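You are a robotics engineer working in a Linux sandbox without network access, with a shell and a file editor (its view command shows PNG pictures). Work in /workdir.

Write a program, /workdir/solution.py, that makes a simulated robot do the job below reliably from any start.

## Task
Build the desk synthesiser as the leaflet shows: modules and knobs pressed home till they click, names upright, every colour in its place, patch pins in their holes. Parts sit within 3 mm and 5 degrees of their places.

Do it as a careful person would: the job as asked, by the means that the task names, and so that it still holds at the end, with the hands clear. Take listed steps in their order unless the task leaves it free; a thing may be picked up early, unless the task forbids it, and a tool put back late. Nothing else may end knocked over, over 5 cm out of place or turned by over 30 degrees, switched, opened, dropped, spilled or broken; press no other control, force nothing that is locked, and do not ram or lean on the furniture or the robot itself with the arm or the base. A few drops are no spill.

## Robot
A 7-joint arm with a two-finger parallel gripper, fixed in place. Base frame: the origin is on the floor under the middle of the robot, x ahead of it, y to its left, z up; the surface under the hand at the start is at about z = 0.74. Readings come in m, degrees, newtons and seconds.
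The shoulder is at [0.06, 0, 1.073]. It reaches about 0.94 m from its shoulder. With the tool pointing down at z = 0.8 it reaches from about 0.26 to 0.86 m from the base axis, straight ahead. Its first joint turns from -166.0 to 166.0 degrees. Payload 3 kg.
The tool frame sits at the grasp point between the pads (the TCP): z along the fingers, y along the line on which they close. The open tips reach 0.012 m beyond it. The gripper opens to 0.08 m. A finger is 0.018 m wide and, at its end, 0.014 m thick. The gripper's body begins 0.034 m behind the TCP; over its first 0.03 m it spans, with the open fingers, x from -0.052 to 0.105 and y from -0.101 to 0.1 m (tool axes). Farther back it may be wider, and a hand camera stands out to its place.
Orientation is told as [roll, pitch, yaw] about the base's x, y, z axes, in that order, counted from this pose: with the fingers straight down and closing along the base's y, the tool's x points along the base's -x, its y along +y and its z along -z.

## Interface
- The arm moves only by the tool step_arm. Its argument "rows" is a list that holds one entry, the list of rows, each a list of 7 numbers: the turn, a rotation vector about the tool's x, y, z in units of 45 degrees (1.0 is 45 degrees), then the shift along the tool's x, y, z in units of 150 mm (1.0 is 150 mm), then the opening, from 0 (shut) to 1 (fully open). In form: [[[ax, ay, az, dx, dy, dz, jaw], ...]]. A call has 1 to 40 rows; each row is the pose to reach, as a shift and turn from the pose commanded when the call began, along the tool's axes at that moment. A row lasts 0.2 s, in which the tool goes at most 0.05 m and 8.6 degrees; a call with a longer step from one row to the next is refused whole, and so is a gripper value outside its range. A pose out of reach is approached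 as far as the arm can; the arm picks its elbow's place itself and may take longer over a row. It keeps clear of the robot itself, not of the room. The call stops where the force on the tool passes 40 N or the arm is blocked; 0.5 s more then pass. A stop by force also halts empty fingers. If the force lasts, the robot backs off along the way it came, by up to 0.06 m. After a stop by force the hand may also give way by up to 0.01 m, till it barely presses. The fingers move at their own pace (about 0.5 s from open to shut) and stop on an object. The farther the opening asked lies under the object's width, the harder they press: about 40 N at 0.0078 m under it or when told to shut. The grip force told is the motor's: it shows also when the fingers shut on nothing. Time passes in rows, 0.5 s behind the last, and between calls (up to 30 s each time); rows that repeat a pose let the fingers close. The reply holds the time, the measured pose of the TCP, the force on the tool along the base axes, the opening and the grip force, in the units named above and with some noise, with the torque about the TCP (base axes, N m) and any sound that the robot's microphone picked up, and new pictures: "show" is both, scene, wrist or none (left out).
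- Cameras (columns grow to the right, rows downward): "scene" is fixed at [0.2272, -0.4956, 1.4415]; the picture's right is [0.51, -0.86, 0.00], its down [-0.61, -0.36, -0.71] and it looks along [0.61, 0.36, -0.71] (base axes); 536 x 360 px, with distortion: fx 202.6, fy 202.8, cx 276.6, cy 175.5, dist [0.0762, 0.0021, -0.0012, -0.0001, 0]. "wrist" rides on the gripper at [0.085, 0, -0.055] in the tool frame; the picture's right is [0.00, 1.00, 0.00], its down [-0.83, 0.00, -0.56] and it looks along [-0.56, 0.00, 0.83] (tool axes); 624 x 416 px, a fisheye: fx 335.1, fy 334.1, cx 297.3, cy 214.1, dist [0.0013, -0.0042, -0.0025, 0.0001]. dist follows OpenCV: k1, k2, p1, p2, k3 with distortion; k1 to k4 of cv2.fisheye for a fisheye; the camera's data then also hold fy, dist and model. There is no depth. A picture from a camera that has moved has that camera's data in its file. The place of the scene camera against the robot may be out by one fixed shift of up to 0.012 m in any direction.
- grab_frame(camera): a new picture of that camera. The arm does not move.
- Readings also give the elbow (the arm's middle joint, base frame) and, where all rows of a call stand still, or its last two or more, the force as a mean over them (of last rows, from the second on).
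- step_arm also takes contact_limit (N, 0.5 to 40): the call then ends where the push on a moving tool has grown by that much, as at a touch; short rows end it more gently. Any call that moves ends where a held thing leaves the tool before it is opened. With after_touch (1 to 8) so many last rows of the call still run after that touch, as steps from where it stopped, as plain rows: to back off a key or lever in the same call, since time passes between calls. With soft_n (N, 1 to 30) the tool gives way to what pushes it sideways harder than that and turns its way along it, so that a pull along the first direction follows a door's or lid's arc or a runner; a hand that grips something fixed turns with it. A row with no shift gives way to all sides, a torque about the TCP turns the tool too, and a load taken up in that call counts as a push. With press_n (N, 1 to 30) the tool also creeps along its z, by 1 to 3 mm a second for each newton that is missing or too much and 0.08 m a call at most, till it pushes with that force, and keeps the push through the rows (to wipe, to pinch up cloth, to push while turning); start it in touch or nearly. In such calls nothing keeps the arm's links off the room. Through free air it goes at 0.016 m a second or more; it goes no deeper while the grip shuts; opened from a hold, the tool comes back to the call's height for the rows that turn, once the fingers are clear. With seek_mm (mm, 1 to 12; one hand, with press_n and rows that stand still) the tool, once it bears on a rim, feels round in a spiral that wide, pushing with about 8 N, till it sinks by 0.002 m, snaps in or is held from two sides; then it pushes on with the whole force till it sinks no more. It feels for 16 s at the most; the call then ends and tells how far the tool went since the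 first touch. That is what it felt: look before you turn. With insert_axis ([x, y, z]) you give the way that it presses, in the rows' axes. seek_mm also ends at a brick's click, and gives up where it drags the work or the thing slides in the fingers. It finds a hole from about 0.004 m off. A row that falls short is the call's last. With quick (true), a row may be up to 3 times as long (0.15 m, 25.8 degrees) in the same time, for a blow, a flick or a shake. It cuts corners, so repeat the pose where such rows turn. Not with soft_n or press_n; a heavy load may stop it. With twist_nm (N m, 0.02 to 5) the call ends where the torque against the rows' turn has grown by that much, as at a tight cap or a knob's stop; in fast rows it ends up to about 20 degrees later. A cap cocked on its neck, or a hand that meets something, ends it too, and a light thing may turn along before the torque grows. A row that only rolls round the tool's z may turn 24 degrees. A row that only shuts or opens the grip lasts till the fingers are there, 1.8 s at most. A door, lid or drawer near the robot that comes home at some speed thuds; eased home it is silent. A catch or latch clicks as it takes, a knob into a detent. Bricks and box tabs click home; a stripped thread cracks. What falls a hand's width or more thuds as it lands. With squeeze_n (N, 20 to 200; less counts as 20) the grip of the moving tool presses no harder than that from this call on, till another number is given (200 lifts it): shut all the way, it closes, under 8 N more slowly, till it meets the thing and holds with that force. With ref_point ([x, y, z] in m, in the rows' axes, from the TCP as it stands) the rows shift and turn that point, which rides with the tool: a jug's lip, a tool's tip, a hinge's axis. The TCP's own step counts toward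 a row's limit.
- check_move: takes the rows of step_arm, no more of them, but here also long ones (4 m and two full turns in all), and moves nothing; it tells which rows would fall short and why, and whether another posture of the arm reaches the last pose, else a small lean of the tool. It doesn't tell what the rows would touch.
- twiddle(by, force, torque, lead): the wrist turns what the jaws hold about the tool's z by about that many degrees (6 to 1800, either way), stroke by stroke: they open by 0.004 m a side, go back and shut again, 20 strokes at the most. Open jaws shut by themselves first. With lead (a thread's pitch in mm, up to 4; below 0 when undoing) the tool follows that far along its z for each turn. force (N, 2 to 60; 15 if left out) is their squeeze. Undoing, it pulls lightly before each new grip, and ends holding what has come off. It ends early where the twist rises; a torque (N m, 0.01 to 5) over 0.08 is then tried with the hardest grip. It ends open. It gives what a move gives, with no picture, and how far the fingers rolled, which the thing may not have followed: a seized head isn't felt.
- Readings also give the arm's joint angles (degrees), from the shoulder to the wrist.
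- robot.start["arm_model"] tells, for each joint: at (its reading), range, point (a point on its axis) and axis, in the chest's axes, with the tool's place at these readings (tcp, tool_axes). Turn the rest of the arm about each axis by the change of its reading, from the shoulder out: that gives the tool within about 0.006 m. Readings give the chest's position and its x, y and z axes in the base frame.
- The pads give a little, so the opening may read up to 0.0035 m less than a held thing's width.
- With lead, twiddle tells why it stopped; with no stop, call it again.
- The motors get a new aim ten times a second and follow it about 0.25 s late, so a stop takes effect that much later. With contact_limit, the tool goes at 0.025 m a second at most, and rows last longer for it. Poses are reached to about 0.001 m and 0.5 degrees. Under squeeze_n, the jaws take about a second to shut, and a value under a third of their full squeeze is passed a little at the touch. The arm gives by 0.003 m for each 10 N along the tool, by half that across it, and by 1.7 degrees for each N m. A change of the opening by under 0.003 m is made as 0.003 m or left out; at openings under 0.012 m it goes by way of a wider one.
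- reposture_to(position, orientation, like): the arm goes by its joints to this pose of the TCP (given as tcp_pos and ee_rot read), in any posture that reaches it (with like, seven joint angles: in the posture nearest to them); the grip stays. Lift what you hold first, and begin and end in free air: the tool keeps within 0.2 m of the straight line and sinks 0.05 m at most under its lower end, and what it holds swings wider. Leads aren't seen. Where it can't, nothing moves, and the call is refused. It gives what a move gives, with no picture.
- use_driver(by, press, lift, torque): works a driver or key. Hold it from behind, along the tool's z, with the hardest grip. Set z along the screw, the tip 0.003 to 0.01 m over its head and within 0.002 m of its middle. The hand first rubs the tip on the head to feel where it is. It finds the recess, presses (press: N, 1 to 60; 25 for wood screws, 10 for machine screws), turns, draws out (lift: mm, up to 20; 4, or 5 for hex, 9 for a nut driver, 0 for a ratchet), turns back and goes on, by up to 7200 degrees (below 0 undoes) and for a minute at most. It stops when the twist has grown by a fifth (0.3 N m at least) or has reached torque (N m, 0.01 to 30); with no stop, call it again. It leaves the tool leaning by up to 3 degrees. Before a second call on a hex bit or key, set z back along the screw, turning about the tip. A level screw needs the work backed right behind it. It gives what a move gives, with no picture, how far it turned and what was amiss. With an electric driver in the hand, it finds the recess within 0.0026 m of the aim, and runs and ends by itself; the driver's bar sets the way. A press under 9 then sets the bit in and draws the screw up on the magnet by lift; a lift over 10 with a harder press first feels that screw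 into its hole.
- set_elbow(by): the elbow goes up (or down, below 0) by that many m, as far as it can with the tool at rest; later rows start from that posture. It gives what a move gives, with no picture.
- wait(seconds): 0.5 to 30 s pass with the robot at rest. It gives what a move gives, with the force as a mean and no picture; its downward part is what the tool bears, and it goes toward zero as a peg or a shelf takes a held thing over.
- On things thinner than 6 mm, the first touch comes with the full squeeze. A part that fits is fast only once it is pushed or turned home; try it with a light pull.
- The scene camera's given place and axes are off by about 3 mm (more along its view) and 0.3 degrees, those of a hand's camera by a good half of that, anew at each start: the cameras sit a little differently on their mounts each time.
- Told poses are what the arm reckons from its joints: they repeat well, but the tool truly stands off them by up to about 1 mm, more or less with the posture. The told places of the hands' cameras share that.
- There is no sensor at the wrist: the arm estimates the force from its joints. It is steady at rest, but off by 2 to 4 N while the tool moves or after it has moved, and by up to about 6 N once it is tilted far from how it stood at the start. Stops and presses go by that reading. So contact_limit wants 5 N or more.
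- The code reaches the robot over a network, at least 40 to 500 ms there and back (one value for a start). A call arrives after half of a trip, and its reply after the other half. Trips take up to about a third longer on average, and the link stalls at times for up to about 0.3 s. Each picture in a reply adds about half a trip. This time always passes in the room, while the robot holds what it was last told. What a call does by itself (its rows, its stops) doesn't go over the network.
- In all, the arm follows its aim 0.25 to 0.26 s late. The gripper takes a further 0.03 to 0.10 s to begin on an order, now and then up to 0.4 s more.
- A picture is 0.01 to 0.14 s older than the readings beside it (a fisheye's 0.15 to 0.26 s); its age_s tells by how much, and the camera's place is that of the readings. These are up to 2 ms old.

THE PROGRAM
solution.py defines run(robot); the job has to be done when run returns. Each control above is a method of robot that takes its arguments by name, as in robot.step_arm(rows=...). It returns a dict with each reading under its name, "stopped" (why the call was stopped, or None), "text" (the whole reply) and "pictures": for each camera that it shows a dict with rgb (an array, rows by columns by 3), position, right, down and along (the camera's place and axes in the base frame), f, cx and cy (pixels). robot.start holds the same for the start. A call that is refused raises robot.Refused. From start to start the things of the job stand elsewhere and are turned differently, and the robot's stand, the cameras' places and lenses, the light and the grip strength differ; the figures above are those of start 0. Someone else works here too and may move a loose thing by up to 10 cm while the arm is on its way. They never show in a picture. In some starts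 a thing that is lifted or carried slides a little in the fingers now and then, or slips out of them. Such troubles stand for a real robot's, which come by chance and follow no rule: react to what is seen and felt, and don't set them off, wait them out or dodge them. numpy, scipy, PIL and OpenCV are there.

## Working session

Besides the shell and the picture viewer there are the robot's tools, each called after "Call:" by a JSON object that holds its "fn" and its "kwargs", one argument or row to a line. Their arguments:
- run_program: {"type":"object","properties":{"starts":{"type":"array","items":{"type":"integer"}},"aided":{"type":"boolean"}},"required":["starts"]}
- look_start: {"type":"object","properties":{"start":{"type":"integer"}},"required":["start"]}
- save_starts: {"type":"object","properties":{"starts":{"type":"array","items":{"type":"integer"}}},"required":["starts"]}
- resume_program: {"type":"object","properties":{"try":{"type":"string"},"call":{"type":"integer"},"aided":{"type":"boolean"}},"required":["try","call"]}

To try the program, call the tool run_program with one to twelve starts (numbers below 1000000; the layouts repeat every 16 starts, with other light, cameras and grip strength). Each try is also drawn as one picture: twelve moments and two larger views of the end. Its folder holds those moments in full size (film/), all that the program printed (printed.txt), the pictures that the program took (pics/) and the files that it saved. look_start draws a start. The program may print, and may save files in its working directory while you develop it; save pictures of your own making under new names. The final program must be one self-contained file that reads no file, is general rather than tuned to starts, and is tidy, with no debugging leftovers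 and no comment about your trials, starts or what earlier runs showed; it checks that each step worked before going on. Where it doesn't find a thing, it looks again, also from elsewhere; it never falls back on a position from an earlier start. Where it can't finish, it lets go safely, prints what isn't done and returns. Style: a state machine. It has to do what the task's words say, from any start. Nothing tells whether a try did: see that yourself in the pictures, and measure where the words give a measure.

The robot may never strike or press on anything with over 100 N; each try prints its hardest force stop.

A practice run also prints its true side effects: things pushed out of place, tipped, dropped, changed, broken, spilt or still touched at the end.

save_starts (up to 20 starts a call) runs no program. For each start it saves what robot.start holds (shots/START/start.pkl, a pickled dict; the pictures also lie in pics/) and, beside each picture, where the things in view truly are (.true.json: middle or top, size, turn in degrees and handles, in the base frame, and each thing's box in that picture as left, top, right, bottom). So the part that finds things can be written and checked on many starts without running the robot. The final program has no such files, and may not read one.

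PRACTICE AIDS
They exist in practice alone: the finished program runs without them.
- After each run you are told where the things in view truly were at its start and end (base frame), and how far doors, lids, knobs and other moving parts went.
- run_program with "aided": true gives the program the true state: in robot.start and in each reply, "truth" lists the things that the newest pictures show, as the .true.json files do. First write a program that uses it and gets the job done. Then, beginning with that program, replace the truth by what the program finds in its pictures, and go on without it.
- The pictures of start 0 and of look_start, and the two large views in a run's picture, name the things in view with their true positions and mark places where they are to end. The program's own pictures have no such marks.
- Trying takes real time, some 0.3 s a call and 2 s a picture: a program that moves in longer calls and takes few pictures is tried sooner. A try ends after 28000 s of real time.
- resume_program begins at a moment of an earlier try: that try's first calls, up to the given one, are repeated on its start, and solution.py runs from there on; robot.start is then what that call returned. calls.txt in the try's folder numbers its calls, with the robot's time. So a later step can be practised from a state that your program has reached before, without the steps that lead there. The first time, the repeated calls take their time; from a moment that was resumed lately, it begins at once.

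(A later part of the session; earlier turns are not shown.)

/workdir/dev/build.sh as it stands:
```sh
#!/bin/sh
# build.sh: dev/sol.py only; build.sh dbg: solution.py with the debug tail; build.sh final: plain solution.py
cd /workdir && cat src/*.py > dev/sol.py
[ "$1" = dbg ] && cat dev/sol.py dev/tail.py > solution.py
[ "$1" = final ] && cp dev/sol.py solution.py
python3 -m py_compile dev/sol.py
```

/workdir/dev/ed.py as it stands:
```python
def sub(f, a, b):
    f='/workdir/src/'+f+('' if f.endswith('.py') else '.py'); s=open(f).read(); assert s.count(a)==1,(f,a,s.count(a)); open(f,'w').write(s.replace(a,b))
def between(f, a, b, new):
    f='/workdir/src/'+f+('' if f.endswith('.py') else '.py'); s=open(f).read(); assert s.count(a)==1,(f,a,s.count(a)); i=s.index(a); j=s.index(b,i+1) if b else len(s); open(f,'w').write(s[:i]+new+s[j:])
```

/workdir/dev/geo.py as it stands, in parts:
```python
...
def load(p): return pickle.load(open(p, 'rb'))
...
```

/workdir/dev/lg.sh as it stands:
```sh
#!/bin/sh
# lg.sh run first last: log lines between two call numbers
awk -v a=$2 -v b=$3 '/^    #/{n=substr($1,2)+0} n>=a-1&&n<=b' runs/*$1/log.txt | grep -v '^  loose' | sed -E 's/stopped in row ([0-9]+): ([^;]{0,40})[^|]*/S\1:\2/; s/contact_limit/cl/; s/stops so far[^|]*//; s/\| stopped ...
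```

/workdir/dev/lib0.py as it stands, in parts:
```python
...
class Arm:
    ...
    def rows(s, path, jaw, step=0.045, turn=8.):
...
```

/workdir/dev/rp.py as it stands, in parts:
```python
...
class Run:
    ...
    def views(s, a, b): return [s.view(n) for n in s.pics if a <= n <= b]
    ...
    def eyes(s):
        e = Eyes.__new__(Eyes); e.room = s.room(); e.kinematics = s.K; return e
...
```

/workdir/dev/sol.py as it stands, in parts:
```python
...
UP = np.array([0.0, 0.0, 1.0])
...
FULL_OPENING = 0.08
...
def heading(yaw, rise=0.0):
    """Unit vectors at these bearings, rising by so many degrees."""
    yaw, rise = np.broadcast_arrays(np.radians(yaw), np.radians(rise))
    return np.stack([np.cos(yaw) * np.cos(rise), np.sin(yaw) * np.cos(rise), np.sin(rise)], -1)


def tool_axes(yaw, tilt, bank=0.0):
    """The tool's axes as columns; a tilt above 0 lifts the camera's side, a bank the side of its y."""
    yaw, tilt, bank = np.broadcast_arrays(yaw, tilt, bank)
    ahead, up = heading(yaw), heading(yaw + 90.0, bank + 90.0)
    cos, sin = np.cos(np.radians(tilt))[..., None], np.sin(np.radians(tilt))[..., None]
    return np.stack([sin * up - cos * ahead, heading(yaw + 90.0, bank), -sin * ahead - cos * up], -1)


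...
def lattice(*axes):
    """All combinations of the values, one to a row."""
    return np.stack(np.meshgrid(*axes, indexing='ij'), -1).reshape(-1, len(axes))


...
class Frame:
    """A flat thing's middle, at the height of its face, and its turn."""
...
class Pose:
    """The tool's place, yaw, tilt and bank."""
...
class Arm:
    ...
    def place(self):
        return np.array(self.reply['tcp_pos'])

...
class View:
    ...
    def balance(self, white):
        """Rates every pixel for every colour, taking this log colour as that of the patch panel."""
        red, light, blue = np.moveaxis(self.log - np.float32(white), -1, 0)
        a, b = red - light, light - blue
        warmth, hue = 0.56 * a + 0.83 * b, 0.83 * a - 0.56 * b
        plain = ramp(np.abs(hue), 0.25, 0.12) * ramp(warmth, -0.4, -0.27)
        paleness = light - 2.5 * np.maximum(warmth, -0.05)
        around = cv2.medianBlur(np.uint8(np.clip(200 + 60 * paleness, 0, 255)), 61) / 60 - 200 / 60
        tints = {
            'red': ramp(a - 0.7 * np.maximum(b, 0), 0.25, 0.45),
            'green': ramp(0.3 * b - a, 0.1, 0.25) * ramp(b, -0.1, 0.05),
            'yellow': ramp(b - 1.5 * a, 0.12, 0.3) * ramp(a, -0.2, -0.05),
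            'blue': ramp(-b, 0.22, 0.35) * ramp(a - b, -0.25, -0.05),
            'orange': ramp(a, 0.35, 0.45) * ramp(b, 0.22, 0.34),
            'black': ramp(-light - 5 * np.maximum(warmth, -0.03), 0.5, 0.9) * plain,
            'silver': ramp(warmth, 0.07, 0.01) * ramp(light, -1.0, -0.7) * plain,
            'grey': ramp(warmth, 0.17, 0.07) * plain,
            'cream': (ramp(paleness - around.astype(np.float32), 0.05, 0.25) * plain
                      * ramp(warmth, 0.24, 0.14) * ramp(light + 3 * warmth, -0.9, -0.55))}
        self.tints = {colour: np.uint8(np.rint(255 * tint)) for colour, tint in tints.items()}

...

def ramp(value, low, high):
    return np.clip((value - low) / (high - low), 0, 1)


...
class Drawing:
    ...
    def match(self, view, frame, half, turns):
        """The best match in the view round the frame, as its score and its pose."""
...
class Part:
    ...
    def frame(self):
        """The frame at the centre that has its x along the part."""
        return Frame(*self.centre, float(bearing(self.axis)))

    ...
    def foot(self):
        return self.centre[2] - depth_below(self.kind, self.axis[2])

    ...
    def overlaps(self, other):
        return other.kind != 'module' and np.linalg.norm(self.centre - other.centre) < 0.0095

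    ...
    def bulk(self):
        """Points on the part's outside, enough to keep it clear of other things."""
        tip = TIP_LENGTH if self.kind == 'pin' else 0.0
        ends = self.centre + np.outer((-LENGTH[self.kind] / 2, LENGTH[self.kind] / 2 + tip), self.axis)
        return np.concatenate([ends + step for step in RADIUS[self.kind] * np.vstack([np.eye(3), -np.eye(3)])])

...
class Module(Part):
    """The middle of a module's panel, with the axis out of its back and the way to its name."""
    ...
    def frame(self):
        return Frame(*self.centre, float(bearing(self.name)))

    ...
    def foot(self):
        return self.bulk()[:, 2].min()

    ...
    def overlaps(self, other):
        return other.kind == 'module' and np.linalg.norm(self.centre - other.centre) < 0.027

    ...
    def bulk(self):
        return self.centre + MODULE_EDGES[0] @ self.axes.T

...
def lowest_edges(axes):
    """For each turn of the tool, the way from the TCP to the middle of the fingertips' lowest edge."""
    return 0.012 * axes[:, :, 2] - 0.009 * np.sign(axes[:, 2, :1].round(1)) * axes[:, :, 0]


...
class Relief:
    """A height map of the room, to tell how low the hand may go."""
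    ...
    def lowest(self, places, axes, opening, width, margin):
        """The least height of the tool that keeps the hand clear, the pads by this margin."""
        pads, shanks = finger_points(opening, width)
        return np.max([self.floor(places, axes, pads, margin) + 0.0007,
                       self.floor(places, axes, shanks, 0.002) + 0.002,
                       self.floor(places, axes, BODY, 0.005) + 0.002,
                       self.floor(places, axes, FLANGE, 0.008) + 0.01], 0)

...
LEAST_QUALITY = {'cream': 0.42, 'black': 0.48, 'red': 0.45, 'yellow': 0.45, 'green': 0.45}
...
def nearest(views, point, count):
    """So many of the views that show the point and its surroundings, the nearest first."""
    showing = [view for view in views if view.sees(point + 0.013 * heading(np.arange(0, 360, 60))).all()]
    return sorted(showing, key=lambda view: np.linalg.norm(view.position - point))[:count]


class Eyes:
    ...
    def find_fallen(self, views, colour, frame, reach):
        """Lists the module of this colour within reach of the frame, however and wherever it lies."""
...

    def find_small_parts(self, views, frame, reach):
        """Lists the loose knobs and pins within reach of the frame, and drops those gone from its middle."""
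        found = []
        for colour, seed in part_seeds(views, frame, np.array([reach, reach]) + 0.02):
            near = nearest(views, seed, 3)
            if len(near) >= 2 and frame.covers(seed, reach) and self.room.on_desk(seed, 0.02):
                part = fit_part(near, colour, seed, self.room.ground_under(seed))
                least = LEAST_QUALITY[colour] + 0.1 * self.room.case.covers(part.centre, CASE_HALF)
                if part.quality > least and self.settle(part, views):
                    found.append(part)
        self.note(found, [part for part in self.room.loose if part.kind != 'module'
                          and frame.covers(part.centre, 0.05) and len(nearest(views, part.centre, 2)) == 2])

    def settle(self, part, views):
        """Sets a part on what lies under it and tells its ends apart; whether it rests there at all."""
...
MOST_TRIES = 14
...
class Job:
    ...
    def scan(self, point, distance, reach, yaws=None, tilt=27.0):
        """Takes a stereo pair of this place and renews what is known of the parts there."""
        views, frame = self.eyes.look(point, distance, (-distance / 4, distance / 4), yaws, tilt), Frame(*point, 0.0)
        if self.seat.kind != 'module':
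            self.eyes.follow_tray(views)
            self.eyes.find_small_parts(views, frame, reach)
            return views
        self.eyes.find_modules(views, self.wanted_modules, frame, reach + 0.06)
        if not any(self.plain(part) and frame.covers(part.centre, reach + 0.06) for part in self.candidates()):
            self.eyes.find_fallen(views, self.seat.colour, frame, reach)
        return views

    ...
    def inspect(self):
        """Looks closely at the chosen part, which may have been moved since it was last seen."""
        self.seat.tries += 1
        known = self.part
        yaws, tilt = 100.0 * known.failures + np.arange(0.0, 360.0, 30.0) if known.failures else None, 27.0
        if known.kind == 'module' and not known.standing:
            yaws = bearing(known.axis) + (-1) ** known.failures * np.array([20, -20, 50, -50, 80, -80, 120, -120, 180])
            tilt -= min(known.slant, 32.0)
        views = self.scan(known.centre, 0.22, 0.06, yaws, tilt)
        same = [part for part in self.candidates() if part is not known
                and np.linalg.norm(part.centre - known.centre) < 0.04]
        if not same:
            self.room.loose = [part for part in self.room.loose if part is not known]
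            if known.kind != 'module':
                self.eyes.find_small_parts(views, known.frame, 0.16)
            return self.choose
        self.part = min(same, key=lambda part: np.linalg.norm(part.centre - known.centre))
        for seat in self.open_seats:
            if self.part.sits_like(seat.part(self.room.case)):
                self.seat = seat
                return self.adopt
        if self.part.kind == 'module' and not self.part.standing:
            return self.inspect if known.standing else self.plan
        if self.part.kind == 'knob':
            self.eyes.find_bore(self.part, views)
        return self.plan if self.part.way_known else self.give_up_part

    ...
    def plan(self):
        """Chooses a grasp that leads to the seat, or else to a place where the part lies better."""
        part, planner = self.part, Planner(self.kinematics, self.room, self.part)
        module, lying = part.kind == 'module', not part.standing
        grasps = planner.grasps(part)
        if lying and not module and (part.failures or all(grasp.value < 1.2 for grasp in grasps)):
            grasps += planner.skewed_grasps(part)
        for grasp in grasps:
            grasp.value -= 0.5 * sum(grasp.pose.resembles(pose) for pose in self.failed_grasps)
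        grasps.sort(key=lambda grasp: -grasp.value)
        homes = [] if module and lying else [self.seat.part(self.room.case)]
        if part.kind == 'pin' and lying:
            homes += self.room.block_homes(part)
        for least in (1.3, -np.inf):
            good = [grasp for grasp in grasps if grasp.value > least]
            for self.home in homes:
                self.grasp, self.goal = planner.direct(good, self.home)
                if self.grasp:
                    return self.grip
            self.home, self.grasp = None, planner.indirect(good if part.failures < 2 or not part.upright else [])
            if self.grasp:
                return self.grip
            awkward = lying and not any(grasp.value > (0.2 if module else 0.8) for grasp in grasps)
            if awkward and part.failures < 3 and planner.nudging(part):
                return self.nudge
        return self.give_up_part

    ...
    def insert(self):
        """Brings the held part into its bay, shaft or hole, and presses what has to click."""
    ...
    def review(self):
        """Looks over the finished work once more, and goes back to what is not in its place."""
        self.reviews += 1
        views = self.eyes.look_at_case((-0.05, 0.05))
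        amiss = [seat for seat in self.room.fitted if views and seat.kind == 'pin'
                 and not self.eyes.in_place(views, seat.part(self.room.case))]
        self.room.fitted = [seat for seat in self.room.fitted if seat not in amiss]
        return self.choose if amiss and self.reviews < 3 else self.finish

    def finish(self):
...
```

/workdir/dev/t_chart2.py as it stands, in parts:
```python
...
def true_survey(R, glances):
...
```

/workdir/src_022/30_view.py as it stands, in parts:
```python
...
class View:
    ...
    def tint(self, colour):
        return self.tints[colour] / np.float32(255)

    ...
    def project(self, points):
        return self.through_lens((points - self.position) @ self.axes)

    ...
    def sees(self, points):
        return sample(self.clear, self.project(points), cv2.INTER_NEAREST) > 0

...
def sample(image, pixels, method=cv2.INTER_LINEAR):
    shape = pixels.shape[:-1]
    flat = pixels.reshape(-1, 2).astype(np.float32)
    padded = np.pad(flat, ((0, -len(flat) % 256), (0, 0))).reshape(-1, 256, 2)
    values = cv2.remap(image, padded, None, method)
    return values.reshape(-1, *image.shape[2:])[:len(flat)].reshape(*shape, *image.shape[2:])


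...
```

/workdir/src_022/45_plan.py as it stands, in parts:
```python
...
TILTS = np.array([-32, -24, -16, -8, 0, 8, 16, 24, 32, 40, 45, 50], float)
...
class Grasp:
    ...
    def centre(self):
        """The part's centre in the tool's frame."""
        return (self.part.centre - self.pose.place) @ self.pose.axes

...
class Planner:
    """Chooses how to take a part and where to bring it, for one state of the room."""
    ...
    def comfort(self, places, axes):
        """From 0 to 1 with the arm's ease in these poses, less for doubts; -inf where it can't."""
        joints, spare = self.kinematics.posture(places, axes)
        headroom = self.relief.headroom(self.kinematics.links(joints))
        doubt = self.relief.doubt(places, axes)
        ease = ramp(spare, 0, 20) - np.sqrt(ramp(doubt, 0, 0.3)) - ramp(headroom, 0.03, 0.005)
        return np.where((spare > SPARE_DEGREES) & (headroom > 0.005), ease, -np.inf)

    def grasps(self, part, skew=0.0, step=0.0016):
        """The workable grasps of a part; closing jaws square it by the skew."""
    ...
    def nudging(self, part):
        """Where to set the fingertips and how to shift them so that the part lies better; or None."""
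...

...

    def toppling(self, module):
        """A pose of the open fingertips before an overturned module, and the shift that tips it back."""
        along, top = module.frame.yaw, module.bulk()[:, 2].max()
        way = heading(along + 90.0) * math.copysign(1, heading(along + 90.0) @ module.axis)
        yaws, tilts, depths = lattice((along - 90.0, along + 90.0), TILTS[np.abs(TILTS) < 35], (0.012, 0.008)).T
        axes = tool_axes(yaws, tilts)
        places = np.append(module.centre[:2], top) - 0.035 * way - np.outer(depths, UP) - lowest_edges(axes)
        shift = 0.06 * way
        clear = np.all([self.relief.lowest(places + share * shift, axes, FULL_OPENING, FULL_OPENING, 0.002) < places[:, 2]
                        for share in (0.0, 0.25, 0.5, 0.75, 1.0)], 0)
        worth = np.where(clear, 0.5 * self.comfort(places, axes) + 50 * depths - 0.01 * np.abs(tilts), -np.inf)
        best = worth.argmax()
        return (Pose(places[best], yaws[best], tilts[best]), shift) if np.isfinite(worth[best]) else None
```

```bash
cd /workdir && sed -n '/seeing knobs/,$p' src/35_parts.py; sed -n '/^def tint_score/,/^def /p;/^def edge_score/,/^def /p' src/30_view.py; cd dev; cat > /tmp/a.py <<'E'
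import sys; sys.path.insert(0,'/workdir/dev')
from rp import *
Q=Run('023_start87')
p=np.array([0.732,0.170,0.7485]); ims=[]
for v in Q.views(20,340):
    if v.sees(p[None]).all() and np.linalg.norm(v.position-p)<0.36:
        u=v.project(p).round().astype(int); c=v.log[u[1]-3:u[1]+4,u[0]-3:u[0]+4].reshape(-1,3).mean(0)-Q.st['white']
        a,b=c[0]-c[1],c[1]-c[2]
        ring=sample(v.log,v.project(p+0.016*heading(np.arange(0,360,30))-.008*UP)); r=np.median(ring,0)-Q.st['white']; ra,rb=r[0]-r[1],r[1]-r[2]
        print(v.name,'d %.2f light %.2f warm %.2f hue %.2f tint %.2f | round: light %.2f warm %.2f'%(np.linalg.norm(v.position-p),c[1],.56*a+.83*b,.83*a-.56*b,v.tint('cream')[u[1]-3:u[1]+4,u[0]-3:u[0]+4].mean(),r[1],.56*ra+.83*rb))
E
python3 /tmp/a.py
```

```text
# --------------------------------------------------------------------- seeing knobs and pins

KINDS = {'red': ('knob', 'pin'), 'black': ('knob',), 'cream': ('knob',),
         'yellow': ('pin',), 'green': ('pin',)}


def cylinder_edges(view, centres, axes, radius, length):
    """A cylinder's outline and near rim as the view has them: points and outward normals."""
    toward = unit(view.position - centres)[:, None]
    axes = axes[:, None] * np.where((axes[:, None] * toward).sum(-1, keepdims=True) < 0, -1, 1)
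    facing = (axes * toward).sum(-1, keepdims=True)
    side = unit(np.cross(axes, toward))
    front, along = np.cross(side, axes), np.cross(side, toward) * -1
    arc = np.radians([15, 45, 75, 105, 135, 165])[:, None]
    points, normals = [], []
    for sign in (-1, 1):
        stations = length * np.linspace(-0.35, 0.35, 4)[:, None]
        points.append(stations * axes + sign * radius * side)
        normals.append(np.repeat(sign * side, len(stations), 1))
    for end, half in ((1, 1), (-1, -1), (1, -1)):
        points.append(end * length / 2 * axes + (radius - 0.0003) * (np.cos(arc) * side - half * np.sin(arc) * front))
        normals.append(unit(np.cos(arc) * facing * side + half * np.sin(arc) * along))
    return centres[:, None] + np.concatenate(points, 1), np.concatenate(normals, 1)


def cylinder_score(views, kind, colour, rows, slack):
    """Rates rows of x, y, z, yaw and rise as poses of a part of this kind and colour."""
    centres, axes = rows[:, :3], heading(rows[:, 3], rows[:, 4])
    scores = []
    for view in views:
        points, normals = cylinder_edges(view, centres, axes, RADIUS[kind], LENGTH[kind])
        rim, outward = points[:, :20], normals[:, :20] * (0.0015 + slack)
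        inner = np.concatenate([rim - outward, (rim + centres[:, None])[:, ::2] / 2], 1)
        tint = tint_score([view], inner, colour) - 0.8 * tint_score([view], rim + outward, colour)
        weights = np.where(np.arange(points.shape[1]) < 20, 1.0, 0.5)
        scores.append(0.65 * edge_score([view], points, normals, slack, weights) + 0.35 * tint)
    return np.mean(scores, 0)


def fit_part(views, colour, seed, ground):
    """The knob or pin of this colour that best explains the views near the seed."""
    found = []
    seeds = [seed, views[0].on_level(views[0].project(seed), ground + 0.008)]
    for kind in KINDS[colour]:
        def score(rows, slack):
            slope = np.minimum(np.abs(rows[:, 4]), np.abs(90 - rows[:, 4]))
            gap = np.abs(rows[:, 2] - depth_below(kind, np.sin(np.radians(rows[:, 4]))) - ground)
            return cylinder_score(views, kind, colour, rows, slack) - 0.001 * slope - 0.03 * ramp(gap, 0.002, 0.008)

        standing = [(*point, 0, 90) for point in seeds]
        lying = [(*point, yaw, 0) for point in seeds for yaw in range(0, 180, 15)]
        for start, scale in ((standing, (0.003, 0.003, 0.005, 0, 0)), (lying, (0.003, 0.003, 0.005, 15, 12))):
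            row, quality = climb(score, start, scale, slack=0.001, count=100)
            found.append(Part(kind, colour, row[:3], heading(row[3], row[4]), quality))
    return max(found, key=lambda part: part.quality)


def part_seeds(views, frame, half):
    """Colours and rough places of the small blobs on which the views agree."""
    step = 0.002
    x, y = plan_axes(half, step)
    levels = DESK + np.array([0.008, 0.016, 0.026, 0.038, 0.052])
    colours = list(KINDS)
    blobs = []
    for z in levels:
        total, count = 0.0, 0
        for view in views:
            image = np.dstack([view.tint(colour) for colour in colours])
            plan, seen = view.plan(image, replace(frame, z=z), half, step)
            seen = cv2.erode(seen.astype(np.uint8), np.ones((9, 9)))[..., None]
            blob = cv2.GaussianBlur(plan, (0, 0), 2.0) - 1.2 * cv2.GaussianBlur(plan, (0, 0), 8.0)
            total, count = total + seen * np.log(np.maximum(blob, 0.02)), count + seen
        blobs.append(np.exp(total / np.maximum(count, 1)) * (count >= min(2, len(views))))
    blobs = np.array(blobs)
    return [(colour, frame.at(x[column], y[row], levels[blobs[:, row, column, k].argmax()]))
            for k, colour in enumerate(colours) for row, column in peaks(blobs[..., k].max(0), 0.15, 7)]


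def tip_lead(views, part):
    """Above 0 where a brass tip shows at the end that the axis points to, else below 0."""
    leads = []
    for end in (1, -1):
        stations = end * (LENGTH['pin'] / 2 + np.linspace(0.002, 0.010, 5))[:, None] * part.axis
        scores = []
        for view in views:
            side = unit(np.cross(part.axis, view.position - part.centre))
            normals = np.repeat([side, -side], len(stations), 0)
            points = part.centre + np.tile(stations, (2, 1)) + TIP_RADIUS * normals
            shifted = points + np.linspace(-0.0012, 0.0012, 7)[:, None, None] * side
            scores.append(edge_score([view], shifted, normals, 0.0).max())
        leads.append(np.mean(scores))
    return leads[0] - leads[1]


def bore_darkness(view, part, end):
    """How much darker the middle of a knob's end is than its rim; None if it is turned away."""
    face, normal = part.centre + end * LENGTH['knob'] / 2 * part.axis, end * part.axis
    if normal @ unit(view.position - face) < 0.4 or not view.sees(face[None])[0]:
        return None
    first = unit(np.cross(normal, (0.3, 0.5, 0.8)))
    ring = heading(np.arange(0, 360, 30))[:, :2] @ np.array([first, np.cross(normal, first)])
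    middle, rim = (np.median(sample(view.log, view.project(face + radius * ring)).mean(1))
                   for radius in (0.0012, 0.0052))
    return float(rim - middle)
def edge_score(views, points, normals, slack, weights=1.0):
    """How sharply the pictures change across these points; one score for each row of points."""
    total, count = 0.0, 0.0
    for view in views:
        pixel = np.linalg.norm(points.reshape(-1, 3)[0] - view.position) / view.focal[0]
        step = normals * (pixel + slack)
        outside, inside = view.project(points + step), view.project(points - step)
        change = np.linalg.norm(sample(view.relief, outside) - sample(view.relief, inside), axis=-1)
        seen = sample(view.clear, outside, cv2.INTER_NEAREST) * weights
        total = total + (seen * change / (change + 0.25)).sum(-1)
        count = count + seen.sum(-1)
    return total / (count + 0.05 * points.shape[-2])


def tint_score(views, points, *colours):
def tint_score(views, points, *colours):
    """The share of these points that has one of the colours; one score for each row of points."""
    total, count = 0.0, 1e-6
    for view in views:
        pixels = view.project(points)
        seen = sample(view.clear, pixels, cv2.INTER_NEAREST)
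        tint = np.max([sample(view.tints[colour], pixels) for colour in colours], 0)
        total = total + (seen * tint).sum(-1) / 255
        count = count + seen.sum(-1)
    return total / count


def climb(score, start, scale, slack=0.0, rounds=9, count=150):
41 d 0.33 light -0.43 warm 0.24 hue 0.01 tint 0.04 | round: light -1.16 warm 0.53
42 d 0.36 light -0.75 warm 0.21 hue 0.01 tint 0.32 | round: light -1.30 warm 0.56
44 d 0.36 light -0.76 warm 0.20 hue 0.01 tint 0.41 | round: light -1.28 warm 0.56
45 d 0.31 light -0.41 warm 0.24 hue 0.01 tint 0.07 | round: light -1.17 warm 0.53
127 d 0.34 light -0.92 warm 0.26 hue 0.02 tint 0.00 | round: light -1.39 warm 0.56
153 d 0.22 light -0.52 warm 0.25 hue 0.01 tint 0.00 | round: light -1.18 warm 0.46
155 d 0.22 light -0.44 warm 0.24 hue 0.01 tint 0.03 | round: light -1.12 warm 0.45
156 d 0.24 light -0.76 warm 0.27 hue -0.00 tint 0.00 | round: light -1.47 warm 0.54
187 d 0.32 light -1.32 warm 0.23 hue 0.00 tint 0.14 | round: light -1.82 warm 0.55
201 d 0.27 light -1.04 warm 0.19 hue 0.01 tint 0.52 | round: light -1.71 warm 0.52
203 d 0.27 light -1.01 warm 0.17 hue 0.00 tint 0.70 | round: light -1.73 warm 0.49
204 d 0.34 light -1.29 warm 0.23 hue 0.00 tint 0.16 | round: light -1.90 warm 0.55
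217 d 0.30 light -0.75 warm 0.24 hue 0.01 tint 0.05 | round: light -1.38 warm 0.57
219 d 0.30 light -0.73 warm 0.24 hue 0.00 tint 0.02 | round: light -1.41 warm 0.57
221 d 0.29 light -0.39 warm 0.23 hue 0.00 tint 0.05 | round: light -1.18 warm 0.56
222 d 0.31 light -1.05 warm 0.20 hue -0.00 tint 0.39 | round: light -1.68 warm 0.50
225 d 0.34 light -0.59 warm 0.25 hue 0.00 tint 0.02 | round: light -1.22 warm 0.55
237 d 0.29 light -0.80 warm 0.25 hue 0.00 tint 0.00 | round: light -1.51 warm 0.61
238 d 0.34 light -0.73 warm 0.24 hue 0.00 tint 0.05 | round: light -1.41 warm 0.55
239 d 0.29 light -0.64 warm 0.23 hue 0.00 tint 0.14 | round: light -1.37 warm 0.57
240 d 0.28 light -0.79 warm 0.24 hue 0.01 tint 0.03 | round: light -1.54 warm 0.60
251 d 0.34 light -0.38 warm 0.25 hue 0.01 tint 0.02 | round: light -1.03 warm 0.58
252 d 0.28 light -0.42 warm 0.23 hue 0.01 tint 0.08 | round: light -1.23 warm 0.60
253 d 0.32 light -0.28 warm 0.22 hue 0.00 tint 0.23 | round: light -1.04 warm 0.53
254 d 0.32 light -0.59 warm 0.28 hue 0.01 tint 0.00 | round: light -1.16 warm 0.51
256 d 0.33 light -0.37 warm 0.24 hue 0.01 tint 0.04 | round: light -1.03 warm 0.56
274 d 0.33 light -0.44 warm 0.23 hue 0.01 tint 0.09 | round: light -1.09 warm 0.55
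276 d 0.33 light -0.48 warm 0.25 hue 0.01 tint 0.01 | round: light -1.14 warm 0.55
277 d 0.33 light -0.47 warm 0.24 hue 0.01 tint 0.06 | round: light -1.10 warm 0.55
292 d 0.30 light -0.70 warm 0.25 hue 0.01 tint 0.00 | round: light -1.34 warm 0.54
293 d 0.36 light -0.81 warm 0.27 hue 0.01 tint 0.00 | round: light -1.43 warm 0.57
294 d 0.28 light -0.53 warm 0.24 hue 0.01 tint 0.01 | round: light -1.21 warm 0.52
295 d 0.29 light -0.82 warm 0.26 hue 0.00 tint 0.00 | round: light -1.55 warm 0.58
311 d 0.28 light -0.60 warm 0.23 hue 0.01 tint 0.10 | round: light -1.38 warm 0.54
312 d 0.35 light -0.99 warm 0.24 hue 0.01 tint 0.06 | round: light -1.60 warm 0.58
313 d 0.32 light -0.62 warm 0.22 hue 0.01 tint 0.16 | round: light -1.25 warm 0.57
315 d 0.32 light -0.68 warm 0.23 hue 0.01 tint 0.11 | round: light -1.27 warm 0.57
316 d 0.28 light -0.79 warm 0.26 hue 0.00 tint 0.00 | round: light -1.49 warm 0.57
319 d 0.33 light -0.74 warm 0.23 hue 0.01 tint 0.15 | round: light -1.47 warm 0.59
321 d 0.33 light -0.67 warm 0.23 hue 0.01 tint 0.11 | round: light -1.38 warm 0.58
325 d 0.35 light -0.77 warm 0.24 hue 0.01 tint 0.06 | round: light -1.42 warm 0.58
333 d 0.23 light -0.61 warm 0.25 hue 0.01 tint 0.00 | round: light -1.29 warm 0.48
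334 d 0.26 light -0.77 warm 0.25 hue 0.01 tint 0.00 | round: light -1.44 warm 0.55
```

```bash
cd /workdir/dev && cat > t_small.py <<'E'
from t_chart2 import *
WANT={('cream','knob'):3,('black','knob'):3,('red','knob'):3,('red','pin'):2,('yellow','pin'):2,('green','pin'):2}
def one(st):
    try: R=Run(st); V,C=true_survey(R,False)
    except Exception as e: return None
    room=R.room(); e=R.eyes(); e.room=room
    L=open(R.d+'log.txt').read().split('\n'); room.tray=Frame(*[float(x) for x in [l for l in L if l.startswith('  tray [')][0][8:-1].split()])
    e.find_small_parts(C,room.tray,0.27)
    return st,[(p.colour,p.kind,p.centre,p.quality) for p in room.loose]
if __name__=='__main__':
    runs=sorted(os.path.basename(d[:-1]) for d in glob.glob('/workdir/runs/0[12]*/') if os.path.exists(d+'state.pkl') and os.path.basename(d[:-1])>'017')
    runs=list({r.split('_')[1]:r for r in runs if r[:3]!='019' and r[:3]!='021'}.values())
    res=[r for r in Pool(2).map(one,runs,1) if r]; pickle.dump(res,open(f'/tmp/small_{sys.argv[1]}.pkl','wb'))
    for st,P in res:
        d={k:sum((p[0],p[1])==k for p in P)-n for k,n in WANT.items()}
        print(st[-2:],'cr',*[f'{q*100:.0f}' for q in sorted([p[3] for p in P if p[0]=='cream'],reverse=True)],*[f'{k[0][:3]}{k[1][0]}{v:+d}' for k,v in d.items() if v and k[0]!='cream'],end=' | ')
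E
time OMP_NUM_THREADS=1 python3 t_small.py old
```

```text
49 cr 69 69 68 | 50 cr 67 57 51 redp-1 | 51 cr 53 51 47 | 53 cr 62 57 55 | 54 cr 67 66 50 | 56 cr 72 65 55 | 59 cr 61 56 50 redp-1 | 64 cr 68 55 50 blak-1 | 68 cr 52 51 49 | 71 cr 67 59 55 yelp-1 grep-1 | 73 cr 64 49 47 | 74 cr 69 53 52 | 76 cr 68 61 54 | 77 cr 61 52 49 | 78 cr 57 47 43 | 79 cr 65 59 47 | 48 cr 60 51 49 | 57 cr 63 53 51 | 58 cr 69 67 54 | 80 cr 65 60 46 | 81 cr 72 61 57 | 82 cr 62 59 54 redk+1 redp-1 | 83 cr 58 54 52 grep+1 | 84 cr 52 51 49 | 85 cr 68 67 51 | 86 cr 69 64 51 | 87 cr 58 51 | 
real	1m48.627s
user	3m31.133s
sys	0m0.903s
```

```bash
cd /workdir/dev && cat > /tmp/e.py <<'E'
from ed import *
sub('30_view','''        around = cv2.medianBlur(np.uint8(np.clip(200 + 60 * paleness, 0, 255)), 61) / 60 - 200 / 60
''','''        reflected = 0.6 * np.maximum(surroundings(warmth) - 0.33, 0)
''')
sub('30_view','''            'cream': (ramp(paleness - around.astype(np.float32), 0.05, 0.25) * plain
                      * ramp(warmth, 0.24, 0.14) * ramp(light + 3 * warmth, -0.9, -0.55))}''','''            'cream': (ramp(paleness - surroundings(paleness), 0.05, 0.25) * plain
                      * ramp(warmth - reflected, 0.24, 0.14) * ramp(light + 3 * warmth, -0.9, -0.55))}''')
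sub('30_view','''def ramp(value, low, high):''','''def surroundings(image):
    """The median round each pixel, for values between -3.3 and 0.9."""
    return (np.float32(cv2.medianBlur(np.uint8(np.clip(200 + 60 * image, 0, 255)), 61)) - 200) / 60


def ramp(value, low, high):''')
E
PYTHONPATH=. python3 /tmp/e.py; cd ..; sh dev/build.sh; cd dev; OMP_NUM_THREADS=1 python3 t_small.py new
```

```text
49 cr 72 72 69 | 50 cr 67 57 51 redp-1 | 51 cr 53 51 47 | 53 cr 66 65 55 | 54 cr 67 66 50 | 56 cr 73 65 54 | 59 cr 62 56 50 redp-1 | 64 cr 68 66 50 blak-1 | 68 cr 52 51 49 | 71 cr 71 68 55 yelp-1 grep-1 | 73 cr 64 49 47 | 74 cr 69 64 53 | 76 cr 68 68 54 | 77 cr 68 52 49 | 78 cr 57 47 43 | 79 cr 68 66 47 | 48 cr 68 61 49 | 57 cr 63 53 51 | 58 cr 69 67 54 | 80 cr 67 65 46 | 81 cr 73 71 70 | 82 cr 62 59 54 redk+1 redp-1 | 83 cr 58 54 52 grep+1 | 84 cr 52 51 49 | 85 cr 70 69 51 | 86 cr 69 64 51 | 87 cr 65 64 51 | 
```

```bash
cd /workdir/dev && cat > /tmp/a.py <<'E'
import sys; sys.path.insert(0,'/workdir/dev')
from t_chart2 import *
res=pickle.load(open('/tmp/small_new.pkl','rb'))
W=sorted([(p[3],st,p[2]) for st,P in res for p in P if p[0]=='cream'],key=lambda t:t[0])[:8]; rows=[]
for q,st,c in W:
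    R=Run(st); V,C=true_survey(R,False); r=[]; s=''
    for v in nearest(C,c,3):
        u=v.project(c); f=lambda im: cv2.resize(cv2.getRectSubPix(im,(44,44),tuple(map(float,u))),(104,104),interpolation=cv2.INTER_CUBIC)
        r+=[f(v.rgb),f(np.dstack([v.tints['cream']]*3))]
        g=lambda P: np.median(sample(v.log,v.project(P)),0)-R.st['white']
        k,b=g(c+0.004*heading(np.arange(0,360,30))),g(c+0.018*heading(np.arange(0,360,30))-.008*UP)
        w=lambda x:.56*(x[0]-x[1])+.83*(x[1]-x[2])
        s+=' | k %.2f %.2f b %.2f %.2f'%(k[1],w(k),b[1],w(b))
    while len(r)<6: r.append(0*r[0])
    rows.append(np.hstack(r)); print(st,round(q,2),s)
cv2.imwrite('/workdir/v/a.png',np.hstack([np.vstack(rows[:4]),np.vstack(rows[4:])])[...,::-1])
E
python3 /tmp/a.py
```

```text
018_start78 0.43  | k -0.15 0.07 b -0.40 0.17 | k -0.25 0.08 b -0.54 0.18 | k -0.14 0.07 b -0.39 0.18
023_start80 0.46  | k -0.12 0.05 b -0.46 0.20 | k -0.04 0.03 b -0.37 0.17 | k -0.13 0.07 b -0.34 0.17
018_start78 0.47  | k -0.21 0.06 b -0.63 0.18 | k -0.21 0.04 b -0.63 0.16 | k -0.19 0.02 b -0.55 0.15
018_start79 0.47  | k -0.10 0.05 b -0.37 0.15 | k -0.03 0.05 b -0.31 0.16 | k 0.02 0.04 b -0.25 0.13
018_start73 0.47  | k 0.01 0.03 b -0.27 0.19 | k 0.06 0.02 b -0.24 0.16 | k -0.07 0.02 b -0.22 0.12
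022_start51 0.47  | k -0.00 0.03 b -0.40 0.17 | k 0.03 0.03 b -0.44 0.16 | k -0.01 0.00 b -0.42 0.15
018_start73 0.49  | k 0.01 0.05 b -0.32 0.18 | k -0.11 0.05 b -0.45 0.18 | k -0.06 0.06 b -0.39 0.18
023_start84 0.49  | k -0.03 0.05 b -0.25 0.17 | k 0.08 0.05 b -0.18 0.18 | k -0.04 0.04 b -0.18 0.15
```

View /workdir/v/a.png

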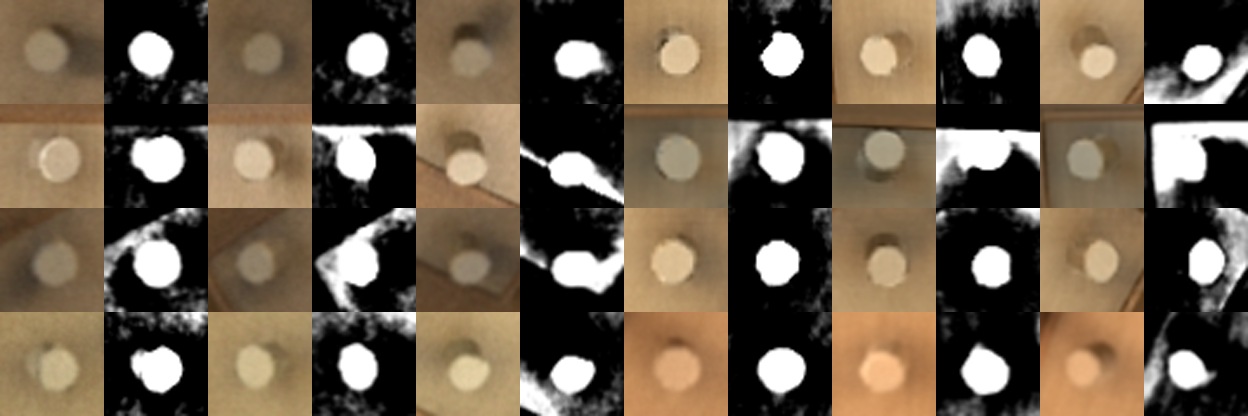

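```bash
cd /workdir/dev && cat > /tmp/a.py <<'E'
import sys; sys.path.insert(0,'/workdir/dev')
from t_small import *
LEAST_QUALITY.update({k:0.3 for k in LEAST_QUALITY})
if __name__=='__main__':
    base=dict(pickle.load(open('/tmp/small_new.pkl','rb')))
    res=Pool(2).map(one,list(base),1); F={}; T={}
    for st,P in res:
        for p in P:
            (T if any(np.linalg.norm(p[2]-b[2])<.005 for b in base[st]) else F).setdefault(p[0],[]).append((round(p[3]*100),st[-2:]))
    for c in T: print(c,'true low',[f'{q}@{s}' for q,s in sorted(T[c])[:6]],'other high',[f'{q}@{s}' for q,s in sorted(F.get(c,[]))[::-1][:12]],len(F.get(c,[])))
E
OMP_NUM_THREADS=1 python3 /tmp/a.py
```

```text
red true low ['54@71', '59@68', '60@84', '61@87', '67@58', '68@71'] other high ['40@71', '36@71'] 2
cream true low ['43@78', '46@80', '47@51', '47@73', '47@78', '47@79'] other high ['49@81', '47@54', '46@74', '45@58', '45@51', '44@86', '44@84', '44@84', '44@79', '44@77', '44@68', '44@56'] 98
yellow true low ['57@78', '62@50', '62@58', '62@64', '62@73', '62@80'] other high ['41@82', '41@50', '40@86', '40@64', '40@54', '39@85', '39@84', '39@68', '39@59', '38@87', '38@81', '38@78'] 45
green true low ['58@83', '59@68', '62@59', '62@81', '63@49', '64@79'] other high ['52@83', '51@83', '49@77', '48@77', '48@58', '48@56', '48@51', '48@51', '47@86', '47@85', '47@83', '47@79'] 55
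black true low ['53@84', '55@48', '55@59', '55@84', '55@84', '56@48'] other high ['51@84', '51@81', '47@81', '45@51', '44@83', '44@51', '43@68', '42@83', '42@82', '42@82', '42@79', '42@79'] 32
```

```bash
cd /workdir/dev && cat > /tmp/e.py <<'E'
from ed import *
between('45_plan','    def toppling(self, module):',None,'') if False else None
s=open('/workdir/src/45_plan.py').read(); i=s.index('    def toppling(self, module):')
s=s[:i]+'''    def toppling(self, module):
        """A pose of the open fingertips before an overturned module, and the shift that tips it back."""
        along, top = module.frame.yaw, module.bulk()[:, 2].max()
        way = heading(along + 90.0) * math.copysign(1, heading(along + 90.0) @ module.axis)
        yaws, tilts, depths, gaps = lattice((along - 90.0, along + 90.0), TILTS[np.abs(TILTS) < 35],
                                            (0.013, 0.010, 0.007, 0.004), (0.035, 0.024, 0.016, 0.011, 0.007)).T
        axes = tool_axes(yaws, tilts)
        places = np.append(module.centre[:2], top) - np.outer(gaps, way) - np.outer(depths, UP) - lowest_edges(axes)
        shifts = np.outer(gaps + 0.028, way) + np.outer(depths - 0.004, UP)
        stages = [(Relief(self.room), 0.0)] + [(self.relief, share) for share in (0.25, 0.5, 0.75, 1.0)]
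        clear = np.all([relief.lowest(places + share * shifts, axes, FULL_OPENING, FULL_OPENING, 0.002)
                        < (places + share * shifts)[:, 2] for relief, share in stages], 0)
        worth = 0.5 * self.comfort(places, axes) + 100 * depths + 10 * gaps - 0.01 * np.abs(tilts)
        worth[~clear] = -np.inf
        best = worth.argmax()
        return (Pose(places[best], yaws[best], tilts[best]), shifts[best]) if np.isfinite(worth[best]) else None
'''
s=s.replace("shifts = np.outer(gaps + 0.028, way) + np.outer(depths - 0.004, UP)","shifts = np.outer(gaps + 0.028, way)").replace("""        clear = np.all([relief.lowest(places + share * shifts, axes, FULL_OPENING, FULL_OPENING, 0.002)
                        < (places + share * shifts)[:, 2] for relief, share in stages], 0)
""","""        clear = np.all([relief.lowest(places + share * shifts, axes, FULL_OPENING, FULL_OPENING, 0.002) < places[:, 2]
                        for relief, share in stages], 0)
""")
open('/workdir/src/45_plan.py','w').write(s)
E
cat > /tmp/a.py <<'E'
import sys; sys.path.insert(0,'/workdir/dev')
from rp import *
R=Run('023_start80'); room=R.room(); e=R.eyes(); e.room=room
for a in (62,64,66):
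    room.loose=[]; e.find_fallen(R.views(a,a+1),'blue',Frame(0.3649,0.3865,0.767,0),0.06); m=room.loose[0]
    room.berths=[Module('module','blue',np.array([0.265,0.433,0.775]),-UP,name=heading(42.))]
    pl=Planner(R.K,room,m); G=pl.grasps(m); print(m.centre.round(4),m.slant,'top',m.bulk()[:,2].max().round(4),'foot',m.foot.round(4),len(G),max([g.value for g in G],default=0),pl.nudging(m))
E
python3 /tmp/a.py; PYTHONPATH=. python3 /tmp/e.py; sh build.sh; python3 /tmp/a.py
```

```text
[0.3622 0.3913 0.7659] 94.29986954706253 top 0.7887 foot 0.7431 0 0 None
[0.3635 0.3886 0.7648] 84.11202693615982 top 0.7878 foot 0.7415 0 0 None
[0.3632 0.3887 0.7644] 83.81817519627019 top 0.7879 foot 0.7407 0 0 None
[0.3622 0.3913 0.7659] 94.29986954706253 top 0.7887 foot 0.7431 0 0 (Pose(place=array([0.3776, 0.3599, 0.7967]), yaw=np.float64(115.98656385070421), tilt=np.float64(0.0), bank=0.0), array([-0.0276,  0.0566,  0.    ]))
[0.3635 0.3886 0.7648] 84.11202693615982 top 0.7878 foot 0.7415 0 0 (Pose(place=array([0.3786, 0.3571, 0.7958]), yaw=np.float64(115.68074045262611), tilt=np.float64(0.0), bank=0.0), array([-0.0273,  0.0568,  0.    ]))
[0.3632 0.3887 0.7644] 83.81817519627019 top 0.7879 foot 0.7407 0 0 (Pose(place=array([0.378 , 0.357 , 0.7959]), yaw=np.float64(115.04259780278369), tilt=np.float64(0.0), bank=0.0), array([-0.0267,  0.0571,  0.    ]))
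```

```bash
cd /workdir/dev && cat > /tmp/e.py <<'E'
from ed import *
sub('45_plan',"worth = 0.5 * self.comfort(places, axes) + 100 * depths + 10 * gaps - 0.01 * np.abs(tilts)","worth = 0.5 * self.comfort(places, axes) + 10 * np.sqrt(depths) + 3 * gaps - 0.004 * np.abs(tilts)")
sub('50_job','''        self.part = min(same, key=lambda part: np.linalg.norm(part.centre - known.centre))
''','''        self.part = min(same, key=lambda part: np.linalg.norm(part.centre - known.centre))
        self.part.failures = max(self.part.failures, known.failures * self.part.overlaps(known))
''')
sub('50_job','''            if awkward and part.failures < 3 and planner.nudging(part):
''','''            if (awkward or lying and least < 0) and part.failures < 4 and planner.nudging(part):
''')
sub('50_job','''            self.eyes.find_small_parts(views, frame, reach)
            return views''','''            self.eyes.find_small_parts(views, frame, reach, {self.seat.colour: 0.005 * self.seat.tries})
            return views''')
sub('48_hand','''    def find_small_parts(self, views, frame, reach):
        """Lists the loose knobs and pins within reach of the frame, and drops those gone from its middle."""
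''','''    def find_small_parts(self, views, frame, reach, leniency=()):
        """Lists the loose knobs and pins within reach of the frame, and drops those gone from its middle."""
''')
sub('48_hand','''                if part.quality > least and self.settle(part, views):''','''                if part.quality + dict(leniency).get(colour, 0.0) > least and self.settle(part, views):''')
sub('50_job','''        """Looks over the finished work once more, and goes back to what is not in its place."""''','''        """Looks over the work once more, and goes back to what is not in its place."""''')
sub('50_job','''        return self.choose if amiss and self.reviews < 3 else self.finish
''','''        for seat in self.open_seats:
            seat.tries = min(seat.tries, MOST_TRIES // 2)
        for part in self.room.loose:
            part.failures = min(part.failures, 1)
        return self.choose if self.open_seats and self.reviews < 3 else self.finish
''')
E
PYTHONPATH=. python3 /tmp/e.py; sh build.sh; python3 /tmp/a.py; cd ..; sh dev/lg.sh 023_start80 108 125 130 | grep -v '#' | head -30; grep -n 'cpu' runs/023_start8[0-7]/log.txt | awk '{s[$1]+=0; split($1,a,":"); t[a[1]]+=$3} END{for(k in t) print k,t[k]}'
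```

```text
[0.3622 0.3913 0.7659] 94.29986954706253 top 0.7887 foot 0.7431 0 0 (Pose(place=array([0.3676, 0.3802, 0.7958]), yaw=np.float64(115.98656385070421), tilt=np.float64(16.0), bank=0.0), array([-0.0153,  0.0315,  0.    ]))
[0.3635 0.3886 0.7648] 84.11202693615982 top 0.7878 foot 0.7415 0 0 (Pose(place=array([0.3786, 0.3571, 0.7958]), yaw=np.float64(115.68074045262611), tilt=np.float64(0.0), bank=0.0), array([-0.0273,  0.0568,  0.    ]))
[0.3632 0.3887 0.7644] 83.81817519627019 top 0.7879 foot 0.7407 0 0 (Pose(place=array([0.378 , 0.357 , 0.7959]), yaw=np.float64(115.04259780278369), tilt=np.float64(0.0), bank=0.0), array([-0.0267,  0.0571,  0.    ]))
choose [filter module try 14]
  part blue module [0.3464 0.4188 0.7646] ax[-0.47  0.88  0.1 ] q0.56 f0 slant 96 yaw 29
search_again [envelope module try 0]
  tray [  0.7074   0.0911   0.749  314.8913]
  cpu 28
choose [envelope module try 0]
  part orange module [0.2744 0.6455 0.7744] ax[-0. -0. -1.] q0.74 f0 slant 0 yaw 42
inspect [envelope module try 0]
  part orange module [0.2746 0.6452 0.7765] ax[-0. -0. -1.] q0.75 f0 slant 0 yaw 42
plan [envelope module try 1]
  grasp [0.2746 0.6452 0.7915] yaw -138 tilt 0 bank 0 open 0.019 c[0.    0.    0.015] lean -0 v2.57 -> [0.5072 0.3856 0.782 ]
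grip [envelope module try 1]
insert [envelope module try 1]
  held off[ 0.0004  0.     -0.0001]
check [envelope module try 1]
runs/023_start84/log.txt 73
runs/023_start83/log.txt 74
runs/023_start82/log.txt 65
runs/023_start81/log.txt 76
runs/023_start80/log.txt 303
runs/023_start87/log.txt 186
runs/023_start86/log.txt 68
runs/023_start85/log.txt 83
```

```bash
cd /workdir && cat > dev/stops.sh <<'E'
#!/bin/sh
# stops.sh BATCH: force stops, stops while travelling, and sounds other than snaps
for d in /workdir/runs/$1_*; do awk -v d=$(basename $d) '/^[a-z_]+ \[/{s=$0} /passed its limit|blocked|Hindered|REFUSED/{print d, s, substr($0,5,95)} /heard/{if($0!~/heard: snap *$/ && $0!~/heard: snap \|/){match($0,/heard: [^|]*/); print d, s, $1, substr($0,RSTART,40)}}' $d/log.txt; done
E
sh dev/stops.sh 023 | cut -c1-190; sh dev/lg.sh 023_start81 380 392 150
```

```text
023_start80 grip [red pin in C2 try 1] #299 step n5 contact_limit=8.0 t1148 [0.8706, 0.0812, 0.7549] F[-0.3, -1.6, 0.7] w0.0427 stoppe
023_start81 insert [oscillator module try 1] #62 step n6 press_n=28.0 t226 [0.4189, 0.5864, 0.7948] F[0.4, -0.3, 0.4] w0.0086 stopped in row
023_start83 insert [lower knob of the filter module try 1] #156 step n6 press_n=28.0 t484 [0.5944, 0.3183, 0.7989] F[1.9, 0.7, -0.3] w0.0151 stopped in ro
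023_start83 insert [lower knob of the echo module try 3] #231 step n6 press_n=28.0 t672 [0.5287, 0.3847, 0.8012] F[0.7, -0.3, 1.4] w0.0149 stopped in ro
023_start87 insert [envelope module try 3] #97 step n6 press_n=28.0 t306 [0.2781, 0.3922, 0.7959] F[0.2, -2.0, -2.0] w0.0086 stopped in ro
    #379 step n14  PIC t1125 [0.6746, 0.1671, 0.8812] F[0.7, 1.4, 0.2] w0.0799  
    #380 step n4  PIC t1128 [0.5938, 0.0912, 0.8823] F[1.4, 1.8, 0.6] w0.0799  
  part green pin [0.6505 0.1113 0.752 ] ax[-0.17 -0.99 -0.  ] q0.71 f0
plan [green pin in D1 try 1]
  grasp [0.6521 0.1208 0.7613] yaw 80 tilt 50 bank 0 open 0.022 c[-0.001  -0.      0.0133] lean -40 v1.73 -> [0.6391 0.3887 0.79  ]
grip [green pin in D1 try 1]
    #381 step n11  t1132 [0.6518, 0.1203, 0.7822] F[0.9, 1.7, -2.0] w0.0223  
    #382 step n5 cl=8.0 t1134 [0.6526, 0.1213, 0.761] F[1.2, 1.9, -1.1] w0.0223  
    #383 step n3  t1136 [0.6526, 0.1213, 0.7612] F[1.3, 1.9, -1.1] w0.0108  
    #384 step n2  t1138 [0.6524, 0.1209, 0.7791] F[0.4, 1.6, -0.5] w0.0108  
insert [green pin in D1 try 1]
    #385 step n19  t1142 [0.6466, 0.3829, 0.8193] F[1.8, 1.8, 1.5] w0.0108  
    #386 step n4 cl=8.0 t1144 [0.647, 0.3823, 0.8133] F[2.6, 1.1, 0.9] w0.0108 S4:the force on the tool changed by as much
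    #387 step n3 press_n=10.0 seek_mm=5 t1162 [0.643, 0.3794, 0.8108] F[3.8, 0.2, 8.6] w0.0108  the tool went since the first touch: [-0.0038, -0.0028
    #388 step n2  t1164 [0.6419, 0.3798, 0.822] F[2.6, 2.2, -1.3] w0.0108  
  held off[0.0005 0.     0.0004]
set_down [green pin in D1 try 1]
    #389 step n23  t1170 [0.6316, 0.1724, 0.7752] F[-0.4, 2.3, -0.6] w0.0108  
    #390 step n3 cl=8.0 t1172 [0.6319, 0.1728, 0.7614] F[1.4, 2.0, -0.4] w0.0108  
    #391 step n2  t1173 [0.6318, 0.1729, 0.7615] F[1.2, 2.0, -0.3] w0.0187  
    #392 step n3  t1175 [0.6317, 0.1725, 0.7964] F[1.9, 2.0, -1.2] w0.0187  
```

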